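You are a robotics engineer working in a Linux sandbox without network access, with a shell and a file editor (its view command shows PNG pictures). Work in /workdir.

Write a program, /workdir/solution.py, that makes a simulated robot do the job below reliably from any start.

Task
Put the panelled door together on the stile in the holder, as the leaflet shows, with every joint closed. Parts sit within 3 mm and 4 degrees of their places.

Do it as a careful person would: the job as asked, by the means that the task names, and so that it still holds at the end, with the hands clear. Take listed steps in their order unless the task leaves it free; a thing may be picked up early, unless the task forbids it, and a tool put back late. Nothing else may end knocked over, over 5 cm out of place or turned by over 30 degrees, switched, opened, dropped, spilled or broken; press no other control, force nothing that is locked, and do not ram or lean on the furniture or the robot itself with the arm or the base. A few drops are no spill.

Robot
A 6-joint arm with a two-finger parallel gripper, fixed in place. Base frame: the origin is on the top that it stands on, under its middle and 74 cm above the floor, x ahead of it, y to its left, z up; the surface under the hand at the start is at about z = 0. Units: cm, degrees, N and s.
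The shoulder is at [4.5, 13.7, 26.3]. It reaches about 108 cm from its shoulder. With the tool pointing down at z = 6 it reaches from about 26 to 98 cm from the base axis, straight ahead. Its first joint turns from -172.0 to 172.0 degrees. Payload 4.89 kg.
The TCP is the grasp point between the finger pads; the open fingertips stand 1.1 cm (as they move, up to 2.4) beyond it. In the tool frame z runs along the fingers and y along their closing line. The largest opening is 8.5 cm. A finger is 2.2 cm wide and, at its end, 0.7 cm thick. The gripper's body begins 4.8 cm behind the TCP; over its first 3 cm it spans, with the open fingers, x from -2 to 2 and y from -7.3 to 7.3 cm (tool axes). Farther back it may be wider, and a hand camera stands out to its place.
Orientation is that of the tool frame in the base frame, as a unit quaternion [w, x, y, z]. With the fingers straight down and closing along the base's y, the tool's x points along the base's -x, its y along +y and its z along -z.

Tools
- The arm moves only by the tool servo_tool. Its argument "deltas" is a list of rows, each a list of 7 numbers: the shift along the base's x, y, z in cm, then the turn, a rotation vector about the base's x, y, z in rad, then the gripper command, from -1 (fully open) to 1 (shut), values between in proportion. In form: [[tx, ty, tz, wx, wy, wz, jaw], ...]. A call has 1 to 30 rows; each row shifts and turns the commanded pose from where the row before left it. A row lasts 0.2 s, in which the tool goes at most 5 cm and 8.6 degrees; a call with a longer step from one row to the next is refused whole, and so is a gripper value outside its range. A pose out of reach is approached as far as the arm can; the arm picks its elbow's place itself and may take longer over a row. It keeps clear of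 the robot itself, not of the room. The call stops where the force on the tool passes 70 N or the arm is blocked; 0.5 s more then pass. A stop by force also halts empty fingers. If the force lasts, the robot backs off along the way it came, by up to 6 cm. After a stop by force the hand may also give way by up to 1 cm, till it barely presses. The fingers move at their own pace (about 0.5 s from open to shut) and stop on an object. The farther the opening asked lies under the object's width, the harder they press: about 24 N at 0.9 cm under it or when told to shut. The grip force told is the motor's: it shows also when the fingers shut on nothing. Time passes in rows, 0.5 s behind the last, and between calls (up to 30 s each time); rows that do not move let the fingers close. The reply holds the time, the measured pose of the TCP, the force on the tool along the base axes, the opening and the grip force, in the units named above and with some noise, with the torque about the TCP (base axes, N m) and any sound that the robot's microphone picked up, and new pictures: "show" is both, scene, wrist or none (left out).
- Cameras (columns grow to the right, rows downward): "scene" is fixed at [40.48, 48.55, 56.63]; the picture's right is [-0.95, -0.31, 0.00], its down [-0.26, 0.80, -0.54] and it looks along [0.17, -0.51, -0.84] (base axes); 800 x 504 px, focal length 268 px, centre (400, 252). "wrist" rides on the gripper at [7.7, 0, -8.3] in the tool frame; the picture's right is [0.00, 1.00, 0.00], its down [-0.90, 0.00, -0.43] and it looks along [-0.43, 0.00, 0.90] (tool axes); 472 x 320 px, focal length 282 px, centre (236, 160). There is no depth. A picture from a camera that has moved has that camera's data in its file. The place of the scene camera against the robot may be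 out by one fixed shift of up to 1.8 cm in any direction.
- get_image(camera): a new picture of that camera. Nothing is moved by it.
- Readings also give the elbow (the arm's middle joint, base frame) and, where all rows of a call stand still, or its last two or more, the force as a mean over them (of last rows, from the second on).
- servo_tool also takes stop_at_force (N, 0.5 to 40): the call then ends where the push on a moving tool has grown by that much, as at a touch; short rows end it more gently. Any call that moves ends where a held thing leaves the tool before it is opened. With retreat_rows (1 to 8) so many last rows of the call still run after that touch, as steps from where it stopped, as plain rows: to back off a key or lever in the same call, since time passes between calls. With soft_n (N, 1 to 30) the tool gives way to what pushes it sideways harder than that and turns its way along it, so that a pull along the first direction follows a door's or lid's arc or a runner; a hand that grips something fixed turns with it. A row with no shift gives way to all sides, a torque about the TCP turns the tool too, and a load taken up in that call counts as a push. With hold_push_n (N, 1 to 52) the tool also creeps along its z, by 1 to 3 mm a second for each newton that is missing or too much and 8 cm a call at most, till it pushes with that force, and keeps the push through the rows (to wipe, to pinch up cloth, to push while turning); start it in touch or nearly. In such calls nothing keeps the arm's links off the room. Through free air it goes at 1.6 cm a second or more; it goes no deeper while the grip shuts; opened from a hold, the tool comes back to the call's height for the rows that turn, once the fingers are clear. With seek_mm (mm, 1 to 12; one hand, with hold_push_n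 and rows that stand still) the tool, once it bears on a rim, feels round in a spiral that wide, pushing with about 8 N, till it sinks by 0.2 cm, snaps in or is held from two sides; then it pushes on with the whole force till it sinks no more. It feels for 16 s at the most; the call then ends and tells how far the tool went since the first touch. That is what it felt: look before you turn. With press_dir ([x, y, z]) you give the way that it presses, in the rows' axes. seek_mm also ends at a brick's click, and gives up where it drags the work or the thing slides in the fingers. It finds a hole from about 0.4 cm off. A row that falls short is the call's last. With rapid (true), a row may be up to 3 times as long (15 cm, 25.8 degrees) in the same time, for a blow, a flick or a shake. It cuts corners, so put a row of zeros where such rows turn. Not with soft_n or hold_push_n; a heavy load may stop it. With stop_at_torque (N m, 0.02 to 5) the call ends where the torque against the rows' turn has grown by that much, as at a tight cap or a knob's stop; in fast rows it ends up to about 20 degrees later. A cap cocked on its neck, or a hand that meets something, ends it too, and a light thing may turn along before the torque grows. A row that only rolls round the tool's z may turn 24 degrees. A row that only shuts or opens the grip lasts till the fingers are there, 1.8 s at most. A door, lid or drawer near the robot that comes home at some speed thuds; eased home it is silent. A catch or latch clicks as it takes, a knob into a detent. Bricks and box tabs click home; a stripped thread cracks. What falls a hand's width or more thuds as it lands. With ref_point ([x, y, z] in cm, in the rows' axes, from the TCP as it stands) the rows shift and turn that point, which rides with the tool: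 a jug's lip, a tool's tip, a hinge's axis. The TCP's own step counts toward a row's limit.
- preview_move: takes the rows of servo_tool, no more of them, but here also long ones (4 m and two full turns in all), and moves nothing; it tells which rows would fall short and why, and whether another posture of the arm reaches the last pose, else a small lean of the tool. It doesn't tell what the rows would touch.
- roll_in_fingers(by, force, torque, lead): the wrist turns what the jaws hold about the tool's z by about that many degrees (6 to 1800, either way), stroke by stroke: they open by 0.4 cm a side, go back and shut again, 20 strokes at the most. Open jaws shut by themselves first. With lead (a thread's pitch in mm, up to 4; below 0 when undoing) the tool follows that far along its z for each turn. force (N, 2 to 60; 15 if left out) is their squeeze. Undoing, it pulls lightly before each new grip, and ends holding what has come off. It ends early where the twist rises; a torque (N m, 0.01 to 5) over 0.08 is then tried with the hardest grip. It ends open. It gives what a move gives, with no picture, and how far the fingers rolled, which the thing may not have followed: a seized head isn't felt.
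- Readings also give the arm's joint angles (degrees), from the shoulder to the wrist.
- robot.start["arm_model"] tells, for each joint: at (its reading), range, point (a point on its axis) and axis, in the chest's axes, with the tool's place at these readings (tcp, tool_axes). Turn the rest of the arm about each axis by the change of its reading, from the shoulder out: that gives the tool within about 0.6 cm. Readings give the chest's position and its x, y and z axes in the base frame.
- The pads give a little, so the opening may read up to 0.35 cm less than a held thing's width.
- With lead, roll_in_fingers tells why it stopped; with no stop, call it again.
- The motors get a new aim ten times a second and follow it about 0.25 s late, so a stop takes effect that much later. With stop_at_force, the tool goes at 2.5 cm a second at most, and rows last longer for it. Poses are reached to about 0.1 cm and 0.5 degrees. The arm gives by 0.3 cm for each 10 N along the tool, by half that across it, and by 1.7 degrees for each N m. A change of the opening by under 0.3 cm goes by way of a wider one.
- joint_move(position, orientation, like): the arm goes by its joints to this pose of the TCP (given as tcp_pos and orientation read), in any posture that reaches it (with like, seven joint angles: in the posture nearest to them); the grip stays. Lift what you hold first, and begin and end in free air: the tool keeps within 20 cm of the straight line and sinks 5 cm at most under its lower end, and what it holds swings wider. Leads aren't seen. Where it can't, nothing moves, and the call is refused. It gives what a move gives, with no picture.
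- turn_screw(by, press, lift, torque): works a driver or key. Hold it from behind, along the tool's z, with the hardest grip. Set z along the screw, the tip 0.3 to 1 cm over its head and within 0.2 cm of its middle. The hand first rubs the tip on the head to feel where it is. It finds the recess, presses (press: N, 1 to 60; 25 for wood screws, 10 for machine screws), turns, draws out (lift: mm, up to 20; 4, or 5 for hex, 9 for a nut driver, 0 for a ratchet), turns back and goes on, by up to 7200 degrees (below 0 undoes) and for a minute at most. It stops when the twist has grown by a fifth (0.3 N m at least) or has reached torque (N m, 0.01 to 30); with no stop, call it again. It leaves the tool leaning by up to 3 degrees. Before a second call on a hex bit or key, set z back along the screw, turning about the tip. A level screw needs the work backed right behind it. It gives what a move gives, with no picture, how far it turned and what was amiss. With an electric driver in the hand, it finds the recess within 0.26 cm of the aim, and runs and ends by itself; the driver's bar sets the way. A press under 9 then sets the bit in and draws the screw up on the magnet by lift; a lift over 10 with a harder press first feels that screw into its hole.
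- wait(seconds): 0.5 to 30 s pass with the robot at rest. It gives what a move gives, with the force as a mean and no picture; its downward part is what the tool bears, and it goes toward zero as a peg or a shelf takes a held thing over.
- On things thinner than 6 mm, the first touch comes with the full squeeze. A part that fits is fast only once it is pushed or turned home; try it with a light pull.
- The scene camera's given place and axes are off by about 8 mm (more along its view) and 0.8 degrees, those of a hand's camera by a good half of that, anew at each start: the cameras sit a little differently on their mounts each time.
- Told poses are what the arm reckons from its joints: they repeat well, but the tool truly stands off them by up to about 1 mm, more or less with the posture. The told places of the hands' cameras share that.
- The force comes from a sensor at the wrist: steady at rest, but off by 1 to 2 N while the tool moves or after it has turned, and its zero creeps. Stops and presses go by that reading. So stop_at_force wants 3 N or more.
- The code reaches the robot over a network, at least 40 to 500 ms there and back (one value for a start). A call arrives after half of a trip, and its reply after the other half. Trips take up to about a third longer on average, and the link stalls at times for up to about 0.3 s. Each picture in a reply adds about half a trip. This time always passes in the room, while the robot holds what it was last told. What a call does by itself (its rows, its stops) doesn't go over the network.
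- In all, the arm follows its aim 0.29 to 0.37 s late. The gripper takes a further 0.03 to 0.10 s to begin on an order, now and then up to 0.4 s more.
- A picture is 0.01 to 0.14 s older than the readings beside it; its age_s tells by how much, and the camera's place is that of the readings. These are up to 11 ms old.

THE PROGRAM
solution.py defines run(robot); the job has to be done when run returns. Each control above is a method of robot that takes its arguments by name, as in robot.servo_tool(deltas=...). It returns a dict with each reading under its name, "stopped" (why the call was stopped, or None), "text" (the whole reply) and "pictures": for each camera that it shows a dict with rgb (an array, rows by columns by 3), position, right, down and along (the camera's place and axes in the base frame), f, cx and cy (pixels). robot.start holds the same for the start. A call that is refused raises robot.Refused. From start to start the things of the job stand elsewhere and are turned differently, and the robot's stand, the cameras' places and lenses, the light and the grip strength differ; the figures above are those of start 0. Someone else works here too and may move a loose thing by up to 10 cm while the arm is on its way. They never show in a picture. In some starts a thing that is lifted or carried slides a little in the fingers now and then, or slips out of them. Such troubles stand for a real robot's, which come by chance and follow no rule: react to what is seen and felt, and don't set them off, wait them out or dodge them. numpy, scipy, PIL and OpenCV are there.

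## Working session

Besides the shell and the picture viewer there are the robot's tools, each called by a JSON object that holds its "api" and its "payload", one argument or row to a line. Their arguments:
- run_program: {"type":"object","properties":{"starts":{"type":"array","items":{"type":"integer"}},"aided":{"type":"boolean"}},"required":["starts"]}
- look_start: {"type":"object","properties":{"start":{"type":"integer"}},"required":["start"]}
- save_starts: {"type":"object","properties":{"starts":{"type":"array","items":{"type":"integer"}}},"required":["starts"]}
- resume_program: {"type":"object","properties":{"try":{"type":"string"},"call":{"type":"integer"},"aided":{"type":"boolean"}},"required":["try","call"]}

Start 0 reads:
clock: 0.0
tcp_pos: [58.4, 19.19, 35.94]
orientation: [0.0, 0.0, 1.0, 0.0]
wrist_force: [0.0, 0.0, 0.0]
moment: [0.0, 0.0, 0.0]
finger_gap: 8.51
gripper_force: 0.0
joint angles: [6.2, 7.9, 0.0, 94.2, 102.1, 90.0, 6.2]
elbow: [11.7, 1.3, 68.39]
chest position: [0.0, 0.0, 26.31]
chest axes: [[1.0, 0.0002, 0.0], [-0.0002, 1.0, 0.0], [0.0, 0.0, 1.0]]
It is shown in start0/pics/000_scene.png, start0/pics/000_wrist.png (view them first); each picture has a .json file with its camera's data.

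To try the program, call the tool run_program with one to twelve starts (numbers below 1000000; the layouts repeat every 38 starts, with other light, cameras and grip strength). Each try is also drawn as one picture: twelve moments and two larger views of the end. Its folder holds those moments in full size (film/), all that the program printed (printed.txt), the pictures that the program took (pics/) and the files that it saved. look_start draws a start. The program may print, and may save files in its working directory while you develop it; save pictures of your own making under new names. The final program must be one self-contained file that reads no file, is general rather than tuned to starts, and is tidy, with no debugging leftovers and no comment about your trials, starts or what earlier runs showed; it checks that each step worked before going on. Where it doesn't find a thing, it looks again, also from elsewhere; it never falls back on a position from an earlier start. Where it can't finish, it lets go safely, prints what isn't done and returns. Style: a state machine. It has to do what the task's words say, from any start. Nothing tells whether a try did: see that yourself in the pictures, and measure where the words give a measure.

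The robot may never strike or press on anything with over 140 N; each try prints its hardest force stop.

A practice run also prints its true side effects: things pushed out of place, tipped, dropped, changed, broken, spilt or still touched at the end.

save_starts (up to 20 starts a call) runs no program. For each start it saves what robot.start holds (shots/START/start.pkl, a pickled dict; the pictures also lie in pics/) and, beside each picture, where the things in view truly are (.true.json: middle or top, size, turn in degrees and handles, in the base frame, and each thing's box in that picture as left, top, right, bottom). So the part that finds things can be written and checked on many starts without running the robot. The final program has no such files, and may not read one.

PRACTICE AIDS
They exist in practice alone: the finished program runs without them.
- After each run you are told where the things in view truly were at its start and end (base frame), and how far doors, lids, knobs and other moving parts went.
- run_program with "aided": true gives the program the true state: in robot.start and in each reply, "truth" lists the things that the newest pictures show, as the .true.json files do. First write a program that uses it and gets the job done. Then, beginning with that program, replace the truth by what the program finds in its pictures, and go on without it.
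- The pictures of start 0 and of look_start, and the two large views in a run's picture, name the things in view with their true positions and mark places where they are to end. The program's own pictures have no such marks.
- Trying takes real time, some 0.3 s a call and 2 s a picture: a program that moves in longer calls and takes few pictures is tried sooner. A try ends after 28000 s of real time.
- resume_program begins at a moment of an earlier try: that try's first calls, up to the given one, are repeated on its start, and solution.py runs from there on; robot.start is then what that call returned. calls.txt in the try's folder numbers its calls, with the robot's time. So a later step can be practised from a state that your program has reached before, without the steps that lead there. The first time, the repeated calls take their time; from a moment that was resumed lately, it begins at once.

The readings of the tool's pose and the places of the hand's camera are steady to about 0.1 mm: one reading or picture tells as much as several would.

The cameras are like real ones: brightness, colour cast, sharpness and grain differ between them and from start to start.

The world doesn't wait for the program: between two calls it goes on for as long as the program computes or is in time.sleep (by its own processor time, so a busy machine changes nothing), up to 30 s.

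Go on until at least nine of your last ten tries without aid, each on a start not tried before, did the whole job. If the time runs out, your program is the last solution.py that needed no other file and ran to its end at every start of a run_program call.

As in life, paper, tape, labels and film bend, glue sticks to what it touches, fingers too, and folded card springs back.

```bash
cd /workdir; ls -laR . | head -50; cat start0/pics/*.json; nproc; free -g; python3 -c "import sys,cv2,scipy,numpy; print(sys.version, cv2.__version__, scipy.__version__, numpy.__version__)"
```

```text
.:
total 16
drwxr-xr-x  4 agent agent 4096 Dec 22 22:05 .
drwxr-xr-x 22 root  root  4096 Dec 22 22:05 ..
drwxr-xr-x  2 agent agent 4096 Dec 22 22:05 pics
drwxr-xr-x  3 agent agent 4096 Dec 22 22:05 start0

./pics:
total 8
drwxr-xr-x 2 agent agent 4096 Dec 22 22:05 .
drwxr-xr-x 4 agent agent 4096 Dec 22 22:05 ..

./start0:
total 12
drwxr-xr-x 3 agent agent 4096 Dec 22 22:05 .
drwxr-xr-x 4 agent agent 4096 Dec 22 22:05 ..
drwxr-xr-x 2 agent agent 4096 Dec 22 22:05 pics

./start0/pics:
total 892
drwxr-xr-x 2 agent agent   4096 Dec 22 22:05 .
drwxr-xr-x 3 agent agent   4096 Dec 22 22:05 ..
-rw-r--r-- 1 agent agent    195 Jan  1  1970 000_scene.json
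-rw-r--r-- 1 agent agent 636491 Jan  1  1970 000_scene.png
-rw-r--r-- 1 agent agent    193 Jan  1  1970 000_wrist.json
-rw-r--r-- 1 agent agent 255957 Jan  1  1970 000_wrist.png
{"position": [40.48, 48.55, 56.63], "right": [-0.9496, -0.3136, 0.0], "down": [-0.2647, 0.8016, -0.5361], "along": [0.1681, -0.509, -0.8442], "f": 268.1, "cx": 400.0, "cy": 252.0, "age_s": 0.088}{"position": [50.62, 19.27, 44.18], "right": [-0.0005, 1.0, -0.0001], "down": [0.9031, 0.0005, 0.4294], "along": [0.4294, 0.0001, -0.9031], "f": 282.2, "cx": 236.0, "cy": 160.0, "age_s": 0.054}2
               total        used        free      shared  buff/cache   available
Mem:               3           0           3           0           0           3
Swap:              0           0           0
3.13.15 (main, Aug  5 2026, 12:25:43) [GCC 15.3.0] 4.12.0 1.16.1 2.3.5
```

View /workdir/start0/pics/000_scene.png

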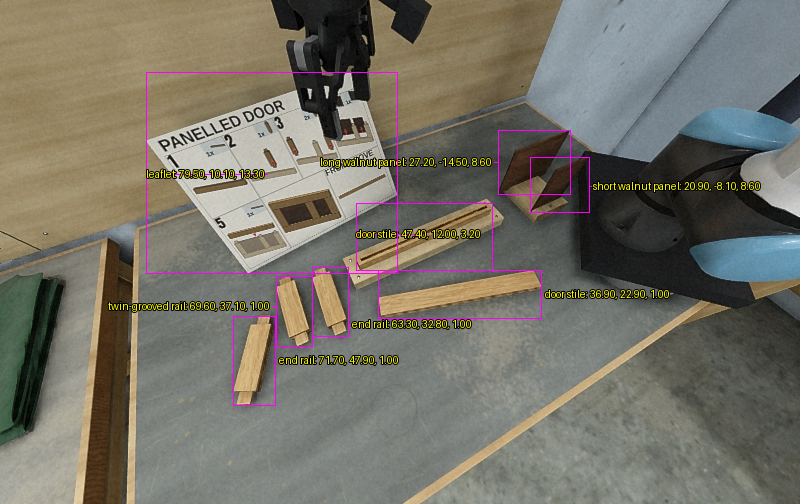

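View /workdir/start0/pics/000_wrist.png

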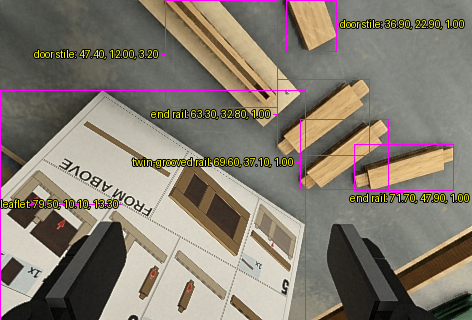

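{"api": "save_starts", "payload": {
  "starts": [0,1,2,3,4,5,6,7,8,9,10,11,12,13,14,15,16,17,18,19]
}}

```text
shots/0: start.pkl, pics/000_scene.true.json, pics/000_wrist.true.json
shots/1: start.pkl, pics/000_scene.true.json, pics/000_wrist.true.json
shots/2: start.pkl, pics/000_scene.true.json, pics/000_wrist.true.json
shots/3: start.pkl, pics/000_scene.true.json, pics/000_wrist.true.json
shots/4: start.pkl, pics/000_scene.true.json, pics/000_wrist.true.json
shots/5: start.pkl, pics/000_scene.true.json, pics/000_wrist.true.json
shots/6: start.pkl, pics/000_scene.true.json, pics/000_wrist.true.json
shots/7: start.pkl, pics/000_scene.true.json, pics/000_wrist.true.json
shots/8: start.pkl, pics/000_scene.true.json, pics/000_wrist.true.json
shots/9: start.pkl, pics/000_scene.true.json, pics/000_wrist.true.json
shots/10: start.pkl, pics/000_scene.true.json, pics/000_wrist.true.json
shots/11: start.pkl, pics/000_scene.true.json, pics/000_wrist.true.json
shots/12: start.pkl, pics/000_scene.true.json, pics/000_wrist.true.json
shots/13: start.pkl, pics/000_scene.true.json, pics/000_wrist.true.json
shots/14: start.pkl, pics/000_scene.true.json, pics/000_wrist.true.json
shots/15: start.pkl, pics/000_scene.true.json, pics/000_wrist.true.json
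shots/16: start.pkl, pics/000_scene.true.json, pics/000_wrist.true.json
shots/17: start.pkl, pics/000_scene.true.json, pics/000_wrist.true.json
shots/18: start.pkl, pics/000_scene.true.json, pics/000_wrist.true.json
shots/19: start.pkl, pics/000_scene.true.json, pics/000_wrist.true.json
```

```bash
cd /workdir; ls -R shots | head -30; cat shots/0/pics/*.true.json; python3 -c "
import pickle
d=pickle.load(open('shots/0/start.pkl','rb'))
for k,v in d.items():
    if k!='pictures': print(k, v)
for k,v in d['pictures'].items():
    print(k,{a:(b if a!='rgb' else b.shape) for a,b in v.items()})
"
```

```text
shots:
0
1
10
11
12
13
14
15
16
17
18
19
2
3
4
5
6
7
8
9

shots/0:
pics
start.pkl

shots/0/pics:
000_scene.json
000_scene.png
000_scene.true.json
{"time_s": 0.0, "things": [{"name": "door stile", "centre": [36.9, 22.9, 1.0], "size": [35.0, 2.0, 4.0], "yaw": -151.0, "tilt": 90, "foot_top_z": [0.0, 2.0], "box": [378, 270, 541, 318]}, {"name": "end rail", "centre": [63.3, 32.8, 1.0], "size": [4.0, 2.0, 16.0], "yaw": -138.0, "tilt": 90, "foot_top_z": [0.0, 2.0], "box": [312, 267, 348, 336]}, {"name": "end rail", "centre": [71.7, 47.9, 1.0], "size": [4.0, 2.0, 16.0], "yaw": -160.0, "tilt": 90, "foot_top_z": [0.0, 2.0], "box": [233, 316, 275, 405]}, {"name": "twin-grooved rail", "centre": [69.6, 37.1, 1.0], "size": [4.0, 2.0, 16.0], "yaw": -136.0, "tilt": 90, "foot_top_z": [0.0, 2.0], "box": [276, 276, 312, 346]}, {"name": "long walnut panel", "centre": [27.2, -14.5, 8.6], "size": [16.4, 1.4, 13.5], "yaw": -135.0, "tilt": 0, "foot_top_z": [1.8, 15.3], "box": [498, 130, 570, 194]}, {"name": "short walnut panel", "centre": [20.9, -8.1, 8.6], "size": [9.4, 1.4, 13.5], "yaw": -135.0, "tilt": 0, "foot_top_z": [1.8, 15.3], "box": [530, 157, 589, 212]}, {"name": "door stile", "centre":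 [47.4, 12.0, 3.2], "size": [35.0, 2.0, 4.0], "yaw": -135.0, "tilt": 0, "foot_top_z": [1.2, 5.2], "box": [356, 203, 492, 270]}, {"name": "leaflet", "centre": [79.5, 10.1, 13.3], "size": [42.0, 19.3, 26.5], "yaw": -126.0, "tilt": 0, "foot_top_z": [0.0, 26.5], "box": [146, 72, 397, 273]}]}{"time_s": 0.0, "things": [{"name": "door stile", "centre": [36.9, 22.9, 1.0], "size": [35.0, 2.0, 4.0], "yaw": -151.0, "tilt": 90, "foot_top_z": [0.0, 2.0], "box": [286, 0, 336, 51]}, {"name": "end rail", "centre": [63.3, 32.8, 1.0], "size": [4.0, 2.0, 16.0], "yaw": -138.0, "tilt": 90, "foot_top_z": [0.0, 2.0], "box": [277, 79, 369, 155]}, {"name": "end rail", "centre": [71.7, 47.9, 1.0], "size": [4.0, 2.0, 16.0], "yaw": -160.0, "tilt": 90, "foot_top_z": [0.0, 2.0], "box": [354, 144, 453, 190]}, {"name": "twin-grooved rail", "centre": [69.6, 37.1, 1.0], "size": [4.0, 2.0, 16.0], "yaw": -136.0, "tilt": 90, "foot_top_z": [0.0, 2.0], "box": [300, 119, 388, 189]}, {"name": "long walnut panel", "centre": [27.2, -14.5, 8.6], "size": [16.4, 1.4, 13.5], "yaw": -135.0, "tilt": 0, "foot_top_z": [1.8, 15.3]}, {"name": "short walnut panel", "centre": [20.9, -8.1, 8.6], "size": [9.4, 1.4, 13.5], "yaw": -135.0, "tilt": 0, "foot_top_z": [1.8, 15.3]}, {"name": "door stile", "centre": [47.4, 12.0, 3.2], "size": [35.0, 2.0, 4.0], "yaw": -135.0, "tilt": 0, "foot_top_z": [1.2, 5.2], "box": [165, 0, 277, 107]}, {"name": "leaflet", "centre": [79.5, 10.1, 13.3], "size": [42.0, 19.3, 26.5], "yaw": -126.0, "tilt": 0, "foot_top_z": [0.0, 26.5], "box": [0, 90, 305, 320]}]}stopped None
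text clock: 0.0
tcp_pos: [58.4, 19.19, 35.94]
orientation: [0.0, 0.0, 1.0, 0.0]
wrist_force: [0.0, 0.0, 0.0]
moment: [0.0, 0.0, 0.0]
finger_gap: 8.51
gripper_force: 0.0
joint angles: [6.2, 7.9, 0.0, 94.2, 102.1, 90.0, 6.2]
elbow: [11.7, 1.3, 68.39]
chest position: [0.0, 0.0, 26.31]
chest axes: [[1.0, 0.0002, 0.0], [-0.0002, 1.0, 0.0], [0.0, 0.0, 1.0]]
clock 0.0
tcp_pos [58.4, 19.19, 35.94]
orientation [0.0, 0.0, 1.0, 0.0]
wrist_force [0.0, 0.0, 0.0]
moment [0.0, 0.0, 0.0]
finger_gap 8.51
gripper_force 0.0
joint angles [6.2, 7.9, 0.0, 94.2, 102.1, 90.0, 6.2]
elbow [11.7, 1.3, 68.39]
chest position [0.0, 0.0, 26.31]
chest axes [[1.0, 0.0002, 0.0], [-0.0002, 1.0, 0.0], [0.0, 0.0, 1.0]]
arm_model {'at': [6.22, 7.91, 0.0, 94.23, 102.11, 90.02, 6.2], 'range': [[-170.0, 170.0], [-95.0, 112.0], [0.0, 0.0], [2.0, 164.0], [-66.0, 273.0], [-170.0, 170.0], [-175.0, 175.0]], 'point': [[6.0, 0.0, 0.0], [4.5, 13.72, 0.0], [4.5, 13.72, 0.0], [11.74, 1.33, 42.1], [49.84, 5.48, 33.85], [48.46, 18.11, 33.85], [58.4, 19.19, 23.85]], 'axis': [[0.0, 0.0, 1.0], [-0.1084, 0.9941, 0.0], [0.0, 0.0, 0.0], [-0.1084, 0.9941, 0.0], [0.1084, -0.9941, 0.0], [-0.9941, -0.1084, 0.0006], [-0.0006, -0.0003, -1.0]], 'slides': [False, False, False, False, False, False, False], 'tcp': [58.39, 19.18, 9.64], 'tool_axes': [[-1.0, -0.0004, 0.0006], [-0.0004, 1.0, -0.0003], [-0.0006, -0.0003, -1.0]]}
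scene {'position': array([40.48, 48.55, 56.63]), 'right': array([-0.9496, -0.3136,  0.    ]), 'down': array([-0.2647,  0.8016, -0.5361]), 'along': array([ 0.1681, -0.509 , -0.8442]), 'f': 268.1, 'cx': 400.0, 'cy': 252.0, 'age_s': 0.088, 'rgb': (504, 800, 3)}
wrist {'position': array([50.62, 19.27, 44.18]), 'right': array([-5.e-04,  1.e+00, -1.e-04]), 'down': array([9.031e-01, 5.000e-04, 4.294e-01]), 'along': array([ 4.294e-01,  1.000e-04, -9.031e-01]), 'f': 282.2, 'cx': 236.0, 'cy': 160.0, 'age_s': 0.054, 'rgb': (320, 472, 3)}
```

{"api": "save_starts", "payload": {
  "starts": [20,21,22,23,24,25,26,27,28,29,30,31,32,33,34,35,36,37]
}}

```text
shots/20: start.pkl, pics/000_scene.true.json, pics/000_wrist.true.json
shots/21: start.pkl, pics/000_scene.true.json, pics/000_wrist.true.json
shots/22: start.pkl, pics/000_scene.true.json, pics/000_wrist.true.json
shots/23: start.pkl, pics/000_scene.true.json, pics/000_wrist.true.json
shots/24: start.pkl, pics/000_scene.true.json, pics/000_wrist.true.json
shots/25: start.pkl, pics/000_scene.true.json, pics/000_wrist.true.json
shots/26: start.pkl, pics/000_scene.true.json, pics/000_wrist.true.json
shots/27: start.pkl, pics/000_scene.true.json, pics/000_wrist.true.json
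shots/28: start.pkl, pics/000_scene.true.json, pics/000_wrist.true.json
shots/29: start.pkl, pics/000_scene.true.json, pics/000_wrist.true.json
shots/30: start.pkl, pics/000_scene.true.json, pics/000_wrist.true.json
shots/31: start.pkl, pics/000_scene.true.json, pics/000_wrist.true.json
shots/32: start.pkl, pics/000_scene.true.json, pics/000_wrist.true.json
shots/33: start.pkl, pics/000_scene.true.json, pics/000_wrist.true.json
shots/34: start.pkl, pics/000_scene.true.json, pics/000_wrist.true.json
shots/35: start.pkl, pics/000_scene.true.json, pics/000_wrist.true.json
shots/36: start.pkl, pics/000_scene.true.json, pics/000_wrist.true.json
shots/37: start.pkl, pics/000_scene.true.json, pics/000_wrist.true.json
```

```bash
cd /workdir; mkdir -p dev view; cat > dev/list.py <<'E'
import pickle,json,sys,numpy as np
for s in range(38):
    try: d=pickle.load(open(f'shots/{s}/start.pkl','rb'))
    except: continue
    t=json.load(open(f'shots/{s}/pics/000_scene.true.json'))['things']
    sc=d['pictures']['scene']; w=d['pictures']['wrist']
    print(s,'tcp',d['tcp_pos'],'cam',sc['position'],sc['f'],sc['rgb'].shape[:2],w['f'],w['rgb'].shape[:2])
    print('   ',' | '.join(f"{x['name'][:6]} {x['centre']} {x['size']} {x['yaw']:.0f}/{x['tilt']}" for x in t))
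E
python3 dev/list.py | head -24
```

```text
0 tcp [58.4, 19.19, 35.94] cam [40.48 48.55 56.63] 268.1 (504, 800) 282.2 (320, 472)
    door s [36.9, 22.9, 1.0] [35.0, 2.0, 4.0] -151/90 | end ra [63.3, 32.8, 1.0] [4.0, 2.0, 16.0] -138/90 | end ra [71.7, 47.9, 1.0] [4.0, 2.0, 16.0] -160/90 | twin-g [69.6, 37.1, 1.0] [4.0, 2.0, 16.0] -136/90 | long w [27.2, -14.5, 8.6] [16.4, 1.4, 13.5] -135/0 | short  [20.9, -8.1, 8.6] [9.4, 1.4, 13.5] -135/0 | door s [47.4, 12.0, 3.2] [35.0, 2.0, 4.0] -135/0 | leafle [79.5, 10.1, 13.3] [42.0, 19.3, 26.5] -126/0
1 tcp [49.73, 21.02, 34.13] cam [41.48 48.58 57.05] 302.9 (504, 800) 282.2 (320, 472)
    door s [33.1, 7.2, 1.0] [35.0, 2.0, 4.0] -121/90 | end ra [55.5, 29.7, 1.0] [4.0, 2.0, 16.0] -127/90 | end ra [79.1, 36.8, 1.0] [4.0, 2.0, 16.0] -167/90 | twin-g [73.8, 27.6, 1.0] [4.0, 2.0, 16.0] -133/90 | long w [27.2, -21.6, 8.6] [16.4, 1.4, 13.5] -135/0 | short  [20.9, -15.2, 8.6] [9.4, 1.4, 13.5] -135/0 | door s [48.8, -4.0, 2.0] [35.0, 2.0, 4.0] -132/0 | leafle [82.9, 4.5, 13.3] [42.0, 19.3, 26.5] -139/0
2 tcp [52.47, -18.27, 29.6] cam [ 22.69 -49.13  72.4 ] 352.2 (504, 800) 282.2 (320, 472)
    door s [43.4, -15.8, 1.0] [35.0, 2.0, 4.0] -177/90 | end ra [72.7, -18.7, 1.0] [4.0, 2.0, 16.0] -170/90 | end ra [91.9, -26.4, 1.0] [4.0, 2.0, 16.0] 143/90 | twin-g [80.7, -24.6, 1.0] [4.0, 2.0, 16.0] 177/90 | long w [14.0, -34.5, 8.6] [16.4, 1.4, 13.5] -180/0 | short  [14.0, -25.5, 8.6] [9.4, 1.4, 13.5] -180/0 | door s [47.0, -30.0, 3.2] [35.0, 2.0, 4.0] -180/0 | leafle [74.6, -51.3, 13.3] [42.0, 19.3, 26.5] 178/0
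3 tcp [53.2, -28.25, 34.52] cam [ 39.76 -48.97  72.39] 370.8 (504, 800) 282.2 (320, 472)
    door s [44.0, -17.0, 1.0] [35.0, 2.0, 4.0] -173/90 | end ra [74.1, -28.4, 1.0] [4.0, 2.0, 16.0] 179/90 | end ra [92.0, -24.6, 1.0] [4.0, 2.0, 16.0] -149/90 | twin-g [80.6, -24.7, 1.0] [4.0, 2.0, 16.0] 178/90 | long w [14.0, -34.5, 8.6] [16.4, 1.4, 13.5] 180/0 | short  [14.0, -25.5, 8.6] [9.4, 1.4, 13.5] 180/0 | door s [51.8, -25.1, 2.0] [35.0, 2.0, 4.0] -1/0 | leafle [71.4, -51.3, 13.3] [42.0, 19.3, 26.5] -180/0
4 tcp [32.25, 36.35, 33.81] cam [ 6.71 63.45 57.37] 412.0 (504, 800) 282.2 (320, 472)
    door s [35.7, 19.4, 1.0] [35.0, 2.0, 4.0] -153/90 | end ra [67.2, 26.8, 1.0] [4.0, 2.0, 16.0] -156/90 | end ra [76.4, 45.6, 1.0] [4.0, 2.0, 16.0] -140/90 | twin-g [71.0, 40.9, 1.0] [4.0, 2.0, 16.0] -131/90 | long w [27.2, -14.5, 8.6] [16.4, 1.4, 13.5] -135/0 | short  [20.9, -8.1, 8.6] [9.4, 1.4, 13.5] -135/0 | door s [47.4, 12.0, 3.2] [35.0, 2.0, 4.0] -135/0
5 tcp [49.01, 14.95, 29.05] cam [22.15 48.77 72.46] 371.9 (504, 800) 282.2 (320, 472)
    door s [37.4, 23.7, 1.0] [35.0, 2.0, 4.0] -134/90 | end ra [66.0, 29.3, 1.0] [4.0, 2.0, 16.0] -147/90 | end ra [80.5, 38.8, 1.0] [4.0, 2.0, 16.0] -136/90 | twin-g [66.3, 44.4, 1.0] [4.0, 2.0, 16.0] -135/90 | long w [27.2, -14.5, 8.6] [16.4, 1.4, 13.5] -135/0 | short  [20.9, -8.1, 8.6] [9.4, 1.4, 13.5] -135/0 | door s [47.4, 12.0, 3.2] [35.0, 2.0, 4.0] -135/0 | leafle [77.9, 5.7, 13.3] [42.0, 19.3, 26.5] -139/0
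6 tcp [-3.8, 44.03, 26.86] cam [20.81 64.74 72.45] 283.8 (504, 800) 282.2 (320, 472)
    door s [20.9, 37.3, 1.0] [35.0, 2.0, 4.0] -87/90 | end ra [25.0, 61.2, 1.0] [4.0, 2.0, 16.0] -72/90 | end ra [28.0, 82.6, 1.0] [4.0, 2.0, 16.0] -71/90 | twin-g [30.9, 71.4, 1.0] [4.0, 2.0, 16.0] -88/90 | long w [34.5, 4.0, 8.6] [16.4, 1.4, 13.5] -90/0 | short  [25.5, 4.0, 8.6] [9.4, 1.4, 13.5] -90/0 | door s [30.0, 37.0, 3.2] [35.0, 2.0, 4.0] -90/0
7 tcp [37.97, 40.93, 31.87] cam [ 5.51 64.08 56.39] 268.1 (504, 800) 282.2 (320, 472)
    door s [17.2, 37.2, 1.0] [35.0, 2.0, 4.0] -105/90 | end ra [27.1, 66.1, 1.0] [4.0, 2.0, 16.0] -90/90 | end ra [23.9, 85.2, 1.0] [4.0, 2.0, 16.0] -83/90 | twin-g [29.9, 72.8, 1.0] [4.0, 2.0, 16.0] -94/90 | long w [34.5, 9.0, 8.6] [16.4, 1.4, 13.5] -90/0 | short  [25.5, 9.0, 8.6] [9.4, 1.4, 13.5] -90/0 | door s [39.1, 43.1, 2.0] [35.0, 2.0, 4.0] 99/0 | leafle [55.4, 71.1, 13.3] [42.0, 19.3, 26.5] -91/0
8 tcp [38.43, 20.25, 31.78] cam [  5.31 -62.48  73.75] 329.4 (504, 800) 282.2 (320, 472)
    door s [34.9, 15.9, 1.0] [35.0, 2.0, 4.0] -121/90 | end ra [53.8, 37.7, 1.0] [4.0, 2.0, 16.0] -137/90 | end ra [70.5, 50.8, 1.0] [4.0, 2.0, 16.0] -165/90 | twin-g [64.4, 36.7, 1.0] [4.0, 2.0, 16.0] -139/90 | long w [27.2, -14.5, 8.6] [16.4, 1.4, 13.5] -135/0 | short  [20.9, -8.1, 8.6] [9.4, 1.4, 13.5] -135/0 | door s [52.3, 3.7, 2.0] [35.0, 2.0, 4.0] -144/0
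9 tcp [46.79, 18.19, 29.32] cam [  5.29 -63.09  72.93] 391.1 (504, 800) 282.2 (320, 472)
    door s [39.5, 15.1, 1.0] [35.0, 2.0, 4.0] -116/90 | end ra [70.1, 31.5, 1.0] [4.0, 2.0, 16.0] -114/90 | end ra [77.0, 50.6, 1.0] [4.0, 2.0, 16.0] -113/90 | twin-g [78.8, 35.4, 1.0] [4.0, 2.0, 16.0] -137/90 | long w [34.3, -14.5, 8.6] [16.4, 1.4, 13.5] -135/0 | short  [27.9, -8.1, 8.6] [9.4, 1.4, 13.5] -135/0 | door s [49.7, -7.7, 2.0] [35.0, 2.0, 4.0] -126/0
10 tcp [38.46, -40.89, 31.46] cam [40.21 47.55 73.59] 373.5 (504, 800) 282.2 (320, 472)
    door s [43.3, -21.9, 1.0] [35.0, 2.0, 4.0] -178/90 | end ra [72.1, -27.0, 1.0] [4.0, 2.0, 16.0] -177/90 | end ra [89.3, -22.3, 1.0] [4.0, 2.0, 16.0] -177/90 | twin-g [78.9, -28.2, 1.0] [4.0, 2.0, 16.0] -177/90 | long w [14.0, -34.5, 8.6] [16.4, 1.4, 13.5] -180/0 | short  [14.0, -25.5, 8.6] [9.4, 1.4, 13.5] -180/0 | door s [47.0, -30.0, 3.2] [35.0, 2.0, 4.0] -180/0
11 tcp [6.29, 55.75, 36.35] cam [39.03 49.93 72.35] 319.9 (504, 800) 282.2 (320, 472)
    door s [10.6, 47.1, 1.0] [35.0, 2.0, 4.0] -76/90 | end ra [20.2, 73.3, 1.0] [4.0, 2.0, 16.0] -81/90 | end ra [25.9, 90.7, 1.0] [4.0, 2.0, 16.0] -86/90 | twin-g [20.4, 82.1, 1.0] [4.0, 2.0, 16.0] -78/90 | long w [29.5, 14.0, 8.6] [16.4, 1.4, 13.5] -90/0 | short  [20.5, 14.0, 8.6] [9.4, 1.4, 13.5] -90/0 | door s [39.4, 50.0, 2.0] [35.0, 2.0, 4.0] 87/0Traceback (most recent call last):
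  File "/workdir/dev/list.py", line 8, in <module>
    print('   ',' | '.join(f"{x['name'][:6]} {x['centre']} {x['size']} {x['yaw']:.0f}/{x['tilt']}" for x in t))
    ~~~~~^^^^^^^^^^^^^^^^^^^^^^^^^^^^^^^^^^^^^^^^^^^^^^^^^^^^^^^^^^^^^^^^^^^^^^^^^^^^^^^^^^^^^^^^^^^^^^^^^^^^^^
BrokenPipeError: [Errno 32] Broken pipe
```

```bash
cd /workdir; python3 dev/list.py | tail -52 | sed 's/\[35.0, 2.0, 4.0\]//g; s/\[4.0, 2.0, 16.0\]//g; s/\[16.4, 1.4, 13.5\]//; s/\[9.4, 1.4, 13.5\]//; s/\[42.0, 19.3, 26.5\]//; s/(504, 800) 282.2 (320, 472)//'; cat > dev/mont.py <<'E'
import sys,cv2,numpy as np
def mont(ims,cols,out):
    h=max(i.shape[0] for i in ims); w=max(i.shape[1] for i in ims)
    rows=(len(ims)+cols-1)//cols
    M=np.zeros((rows*h,cols*w,3),np.uint8)
    for k,i in enumerate(ims):
        M[k//cols*h:k//cols*h+i.shape[0],k%cols*w:k%cols*w+i.shape[1]]=i
    cv2.imwrite(out,M)
if __name__=='__main__':
    out=sys.argv[1]; cols=int(sys.argv[2]); sc=float(sys.argv[3])
    ims=[]
    for f in sys.argv[4:]:
        i=cv2.resize(cv2.imread(f),None,fx=sc,fy=sc,interpolation=cv2.INTER_CUBIC if sc>1 else cv2.INTER_AREA)
        cv2.putText(i,f[-32:],(3,12),0,0.4,(0,255,255),1); ims.append(i)
    mont(ims,cols,out)
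E
python3 dev/mont.py view/m1.png 2 1 shots/{1,2,3,7}/pics/000_scene.png
```

```text
12 tcp [58.2, -8.87, 35.84] cam [40.66 48.35 56.8 ] 268.1 
    door s [43.7, 20.1, 1.0]  -134/90 | end ra [65.5, 29.8, 1.0]  -129/90 | end ra [71.5, 47.5, 1.0]  -130/90 | twin-g [70.5, 38.4, 1.0]  -132/90 | long w [27.2, -14.5, 8.6]  -135/0 | short  [20.9, -8.1, 8.6]  -135/0 | door s [49.0, 4.7, 2.0]  -132/0
13 tcp [11.83, 50.67, 29.08] cam [22.63 64.24 56.36] 273.2 
    door s [15.1, 39.4, 1.0]  -103/90 | end ra [27.1, 61.4, 1.0]  -96/90 | end ra [21.5, 81.9, 1.0]  -101/90 | twin-g [28.0, 70.1, 1.0]  -75/90 | long w [34.5, 4.0, 8.6]  -90/0 | short  [25.5, 4.0, 8.6]  -90/0 | door s [30.0, 37.0, 3.2]  -90/0
14 tcp [62.07, -13.33, 32.8] cam [ 39.72 -48.23  56.81] 295.9 
    door s [38.4, -20.7, 1.0]  -179/90 | end ra [72.6, -26.0, 1.0]  174/90 | end ra [89.7, -17.9, 1.0]  -156/90 | twin-g [80.9, -34.5, 1.0]  -179/90 | long w [14.0, -34.5, 8.6]  180/0 | short  [14.0, -25.5, 8.6]  180/0 | door s [46.5, -37.3, 2.0]  -9/0
15 tcp [48.18, 10.2, 37.09] cam [ 6.39 64.13 72.69] 343.1 
    door s [17.8, 37.0, 1.0]  -92/90 | end ra [25.2, 61.3, 1.0]  -89/90 | end ra [27.1, 81.3, 1.0]  -114/90 | twin-g [30.4, 71.0, 1.0]  -92/90 | long w [34.5, 4.0, 8.6]  -90/0 | short  [25.5, 4.0, 8.6]  -90/0 | door s [41.7, 23.6, 2.0]  -95/0
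16 tcp [46.59, -38.83, 29.3] cam [  5.85 -48.34  56.88] 350.4 
    door s [44.8, -17.2, 1.0]  -171/90 | end ra [69.8, -18.3, 1.0]  -150/90 | end ra [90.5, -26.2, 1.0]  149/90 | twin-g [80.2, -31.7, 1.0]  -180/90 | long w [14.0, -34.5, 8.6]  -180/0 | short  [14.0, -25.5, 8.6]  -180/0 | door s [47.0, -30.0, 3.2]  -180/0
17 tcp [-1.0, 56.8, 35.73] cam [ 5.25 64.12 56.33] 268.1 
    door s [15.6, 41.9, 1.0]  -73/90 | end ra [30.4, 72.0, 1.0]  -96/90 | end ra [19.5, 89.1, 1.0]  -68/90 | twin-g [24.0, 79.1, 1.0]  -85/90 | long w [34.5, 14.0, 8.6]  -90/0 | short  [25.5, 14.0, 8.6]  -90/0 | door s [30.0, 47.0, 3.2]  -90/0
18 tcp [51.35, 32.29, 33.65] cam [41.71 63.91 73.02] 275.8 
    door s [34.2, 8.4, 1.0]  -136/90 | end ra [62.8, 24.5, 1.0]  -143/90 | end ra [77.5, 38.0, 1.0]  -158/90 | twin-g [63.1, 36.7, 1.0]  -132/90 | long w [27.2, -21.6, 8.6]  -135/0 | short  [20.9, -15.2, 8.6]  -135/0 | door s [44.5, 9.6, 2.0]  43/0
19 tcp [-7.55, 57.75, 27.94] cam [38.44 49.77 56.66] 333.0 
    door s [16.5, 50.4, 1.0]  -72/90 | end ra [29.4, 74.7, 1.0]  -89/90 | end ra [27.0, 91.1, 1.0]  -58/90 | twin-g [29.0, 80.5, 1.0]  -89/90 | long w [34.5, 14.0, 8.6]  -90/0 | short  [25.5, 14.0, 8.6]  -90/0 | door s [30.0, 47.0, 3.2]  -90/0
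20 tcp [27.53, 34.05, 34.07] cam [ 6.62 49.67 56.71] 401.1 
    door s [17.7, 40.0, 1.0]  -93/90 | end ra [32.0, 62.4, 1.0]  -83/90 | end ra [33.8, 81.9, 1.0]  -119/90 | twin-g [24.8, 71.1, 1.0]  -91/90 | long w [34.5, 4.0, 8.6]  -90/0 | short  [25.5, 4.0, 8.6]  -90/0 | door s [44.1, 27.5, 2.0]  -77/0
21 tcp [33.12, 33.1, 29.55] cam [ 6.15 64.22 56.54] 292.4 
    door s [18.8, 41.1, 1.0]  -96/90 | end ra [30.4, 63.6, 1.0]  -81/90 | end ra [22.5, 77.9, 1.0]  -100/90 | twin-g [29.0, 70.5, 1.0]  -89/90 | long w [34.5, 4.0, 8.6]  -90/0 | short  [25.5, 4.0, 8.6]  -90/0 | door s [30.0, 37.0, 3.2]  -90/0 | leafle [54.6, 61.1, 13.3]  -94/0
22 tcp [19.28, -46.65, 27.28] cam [ 39.36 -49.05  56.42] 319.7 
    door s [44.3, -16.6, 1.0]  -170/90 | end ra [71.6, -30.5, 1.0]  165/90 | end ra [87.3, -19.9, 1.0]  175/90 | twin-g [80.6, -26.5, 1.0]  -178/90 | long w [14.0, -34.5, 8.6]  180/0 | short  [14.0, -25.5, 8.6]  180/0 | door s [34.8, -43.5, 2.0]  -7/0
23 tcp [47.28, -37.68, 32.9] cam [  6.67 -49.46  56.78] 331.2 
    door s [42.8, -17.7, 1.0]  -168/90 | end ra [71.1, -25.7, 1.0]  -164/90 | end ra [92.0, -30.6, 1.0]  174/90 | twin-g [79.1, -22.0, 1.0]  178/90 | long w [14.0, -34.5, 8.6]  -180/0 | short  [14.0, -25.5, 8.6]  -180/0 | door s [47.0, -30.0, 3.2]  -180/0 | leafle [65.4, -51.5, 13.3]  171/0
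24 tcp [30.59, 43.79, 32.95] cam [ 6.02 50.49 72.42] 374.8 
    door s [18.4, 40.0, 1.0]  -73/90 | end ra [28.3, 71.9, 1.0]  -80/90 | end ra [26.7, 92.1, 1.0]  -66/90 | twin-g [23.8, 81.2, 1.0]  -92/90 | long w [34.5, 14.0, 8.6]  -90/0 | short  [25.5, 14.0, 8.6]  -90/0 | door s [39.5, 43.5, 2.0]  76/0
25 tcp [47.32, 24.98, 31.99] cam [  5.7  -62.8   73.36] 327.9 
    door s [38.9, 21.6, 1.0]  -120/90 | end ra [67.2, 28.1, 1.0]  -134/90 | end ra [80.7, 40.3, 1.0]  -111/90 | twin-g [70.4, 37.5, 1.0]  -136/90 | long w [27.2, -14.5, 8.6]  -135/0 | short  [20.9, -8.1, 8.6]  -135/0 | door s [55.2, 8.3, 2.0]  -144/0 | leafle [83.8, 12.1, 13.3]  -138/0
26 tcp [46.37, 25.42, 27.83] cam [40.54 48.79 56.51] 375.5 
    door s [34.9, 15.6, 1.0]  -124/90 | end ra [63.6, 33.2, 1.0]  -128/90 | end ra [69.4, 46.2, 1.0]  -132/90 | twin-g [69.3, 37.0, 1.0]  -136/90 | long w [27.2, -14.5, 8.6]  -135/0 | short  [20.9, -8.1, 8.6]  -135/0 | door s [47.4, 12.0, 3.2]  -135/0 | leafle [84.3, 19.4, 13.3]  -133/0
27 tcp [49.42, 31.14, 36.58] cam [ 6.96 50.21 56.98] 275.0 
    door s [17.3, 47.6, 1.0]  -73/90 | end ra [18.6, 72.3, 1.0]  -86/90 | end ra [24.9, 88.9, 1.0]  -105/90 | twin-g [25.9, 79.8, 1.0]  -83/90 | long w [34.5, 14.0, 8.6]  -90/0 | short  [25.5, 14.0, 8.6]  -90/0 | door s [30.0, 47.0, 3.2]  -90/0
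28 tcp [9.57, 49.78, 36.88] cam [38.68 64.27 56.62] 268.1 
    door s [13.4, 40.4, 1.0]  -99/90 | end ra [28.4, 72.5, 1.0]  -101/90 | end ra [18.6, 89.1, 1.0]  -77/90 | twin-g [21.9, 80.0, 1.0]  -91/90 | long w [29.5, 14.0, 8.6]  -90/0 | short  [20.5, 14.0, 8.6]  -90/0 | door s [32.9, 48.4, 2.0]  95/0
29 tcp [49.3, 34.82, 30.86] cam [ 5.52 64.   56.41] 268.1 
    door s [19.0, 45.1, 1.0]  -95/90 | end ra [24.8, 67.7, 1.0]  -91/90 | end ra [23.4, 83.0, 1.0]  -99/90 | twin-g [24.4, 73.9, 1.0]  -85/90 | long w [34.5, 9.0, 8.6]  -90/0 | short  [25.5, 9.0, 8.6]  -90/0 | door s [39.9, 42.5, 2.0]  81/0 | leafle [57.5, 64.4, 13.3]  -91/0
30 tcp [36.22, -38.87, 29.1] cam [ 39.94 -48.9   56.4 ] 400.6 
    door s [47.9, -14.6, 1.0]  175/90 | end ra [71.2, -32.9, 1.0]  179/90 | end ra [89.7, -18.2, 1.0]  171/90 | twin-g [79.0, -31.1, 1.0]  -173/90 | long w [14.0, -34.5, 8.6]  180/0 | short  [14.0, -25.5, 8.6]  180/0 | door s [34.3, -42.2, 2.0]  -2/0
31 tcp [52.72, 34.89, 27.26] cam [ 6.78 50.02 56.8 ] 322.9 
    door s [16.0, 50.5, 1.0]  -80/90 | end ra [27.2, 73.3, 1.0]  -90/90 | end ra [24.8, 89.0, 1.0]  -82/90 | twin-g [28.7, 79.5, 1.0]  -90/90 | long w [34.5, 14.0, 8.6]  -90/0 | short  [25.5, 14.0, 8.6]  -90/0 | door s [30.0, 47.0, 3.2]  -90/0
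32 tcp [47.76, 12.18, 29.45] cam [ 22.48 -48.21  56.86] 330.6 
    door s [37.5, -18.6, 1.0]  175/90 | end ra [72.6, -22.7, 1.0]  178/90 | end ra [91.5, -21.5, 1.0]  155/90 | twin-g [80.9, -29.4, 1.0]  169/90 | long w [14.0, -34.5, 8.6]  -180/0 | short  [14.0, -25.5, 8.6]  -180/0 | door s [47.0, -30.0, 3.2]  -180/0
33 tcp [55.17, 26.43, 27.48] cam [22.57 48.55 56.64] 303.2 
    door s [33.4, 9.6, 1.0]  -137/90 | end ra [67.4, 22.5, 1.0]  -138/90 | end ra [77.7, 37.0, 1.0]  -115/90 | twin-g [70.9, 30.8, 1.0]  -142/90 | long w [27.2, -21.6, 8.6]  -135/0 | short  [20.9, -15.2, 8.6]  -135/0 | door s [47.4, 4.9, 3.2]  -135/0 | leafle [79.5, 3.8, 13.3]  -140/0
34 tcp [45.29, -28.87, 28.43] cam [ 22.88 -48.84  72.58] 361.9 
    door s [51.0, -20.9, 1.0]  -175/90 | end ra [73.9, -24.3, 1.0]  -180/90 | end ra [87.8, -28.8, 1.0]  174/90 | twin-g [80.3, -30.3, 1.0]  180/90 | long w [14.0, -34.5, 8.6]  180/0 | short  [14.0, -25.5, 8.6]  180/0 | door s [35.0, -41.9, 2.0]  -175/0 | leafle [77.5, -53.0, 13.3]  -172/0
35 tcp [53.51, 22.89, 34.45] cam [ 6.65 49.64 56.73] 268.4 
    door s [20.8, 34.0, 1.0]  -94/90 | end ra [27.6, 58.4, 1.0]  -90/90 | end ra [26.5, 75.4, 1.0]  -89/90 | twin-g [23.5, 68.0, 1.0]  -87/90 | long w [34.5, -1.0, 8.6]  -90/0 | short  [25.5, -1.0, 8.6]  -90/0 | door s [30.0, 32.0, 3.2]  -90/0
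36 tcp [59.24, 21.24, 29.09] cam [22.55 48.81 72.5 ] 413.1 
    door s [37.1, -8.1, 1.0]  -35/90 | end ra [21.0, 25.9, 1.0]  -36/90 | end ra [8.5, 38.6, 1.0]  -23/90 | twin-g [12.6, 28.7, 1.0]  -52/90 | long w [64.0, -15.2, 8.6]  -45/0 | short  [57.6, -21.6, 8.6]  -45/0 | door s [37.5, 4.9, 3.2]  -45/0 | leafle [38.4, 40.2, 13.3]  -43/0
37 tcp [-22.47, 55.19, 27.66] cam [38.24 49.52 56.85] 274.1 
    door s [11.1, 43.3, 1.0]  -103/90 | end ra [24.2, 72.4, 1.0]  -102/90 | end ra [14.5, 87.7, 1.0]  -81/90 | twin-g [24.0, 80.5, 1.0]  -89/90 | long w [29.5, 14.0, 8.6]  -90/0 | short  [20.5, 14.0, 8.6]  -90/0 | door s [25.0, 47.0, 3.2]  -90/0
```

View /workdir/view/m1.png

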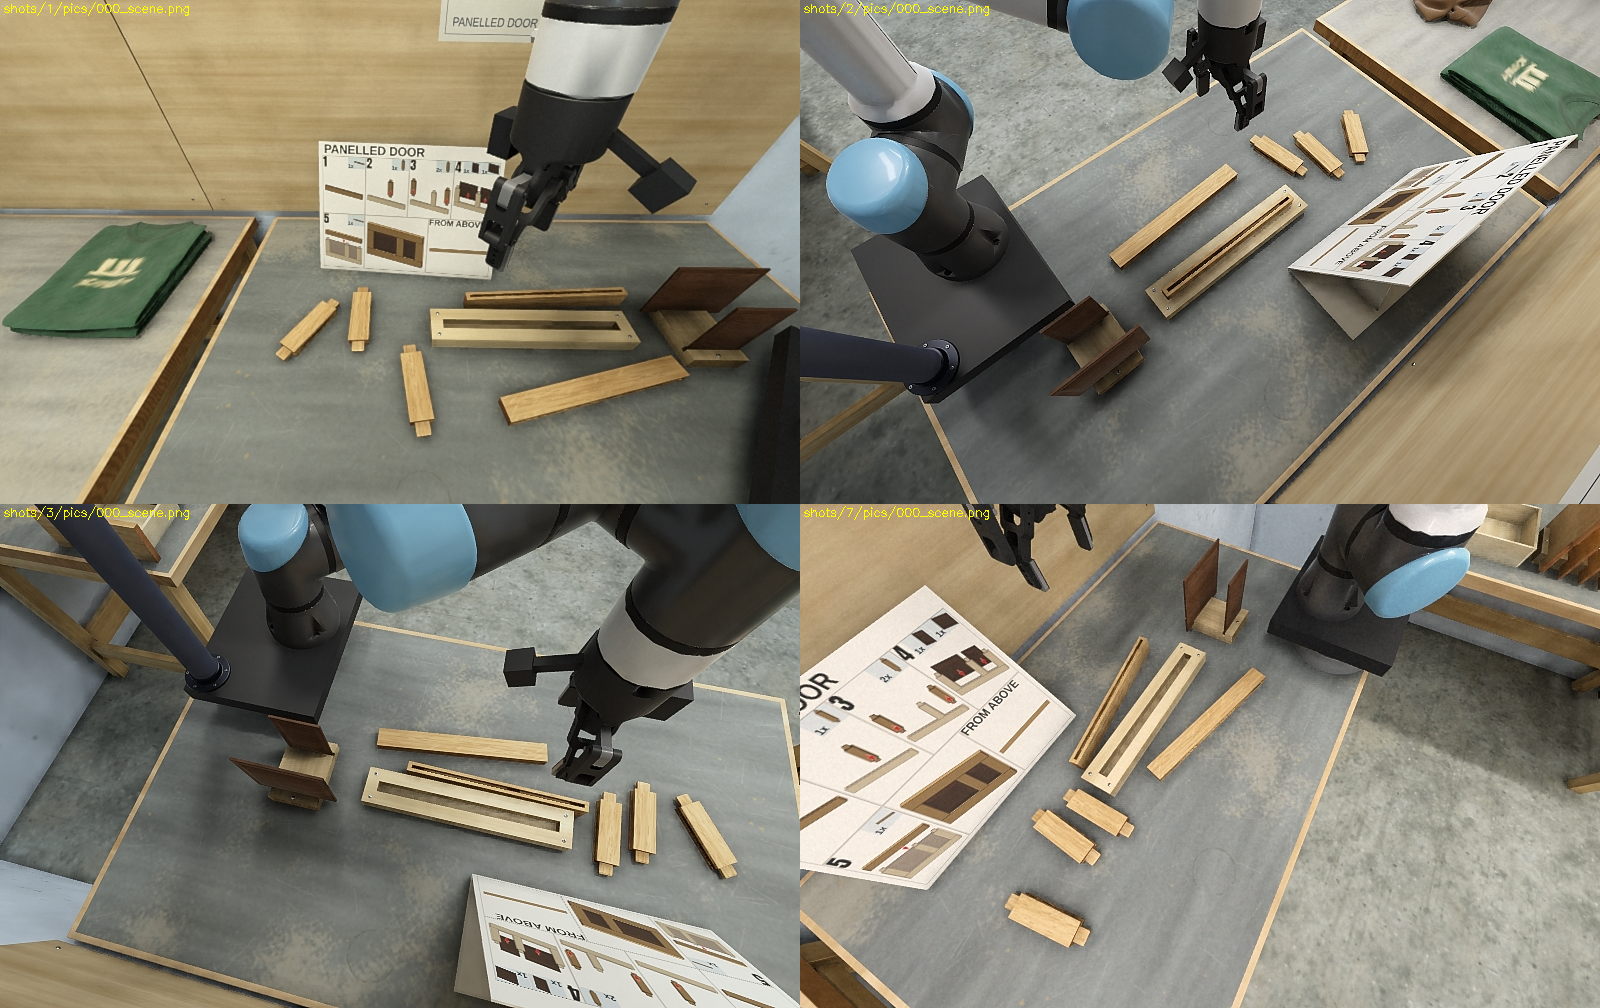

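{"api": "look_start", "payload": {
  "start": 1
}}

```text
clock: 0.0
tcp_pos: [49.73, 21.02, 34.13]
orientation: [0.0, -0.001, 1.0, -0.001]
wrist_force: [0.0, 0.0, 0.0]
moment: [0.0, 0.0, 0.0]
finger_gap: 8.51
gripper_force: 0.0
joint angles: [9.7, -1.5, 0.0, 107.0, 105.4, 90.1, 9.6]
elbow: [4.81, 0.51, 68.82]
chest position: [0.01, -0.01, 26.3]
chest axes: [[1.0, 0.0, 0.0], [0.0, 1.0, 0.0], [0.0, 0.0, 1.0]]
pictures: runs/003_start1/pics/000_scene.png, runs/003_start1/pics/000_wrist.png
```

```bash
cd /workdir; python3 dev/mont.py view/m1.png 3 0.66 shots/{4,5,6,8,9,10,11,12,13,14,15,36}/pics/000_scene.png
```

```text
(no output)
```

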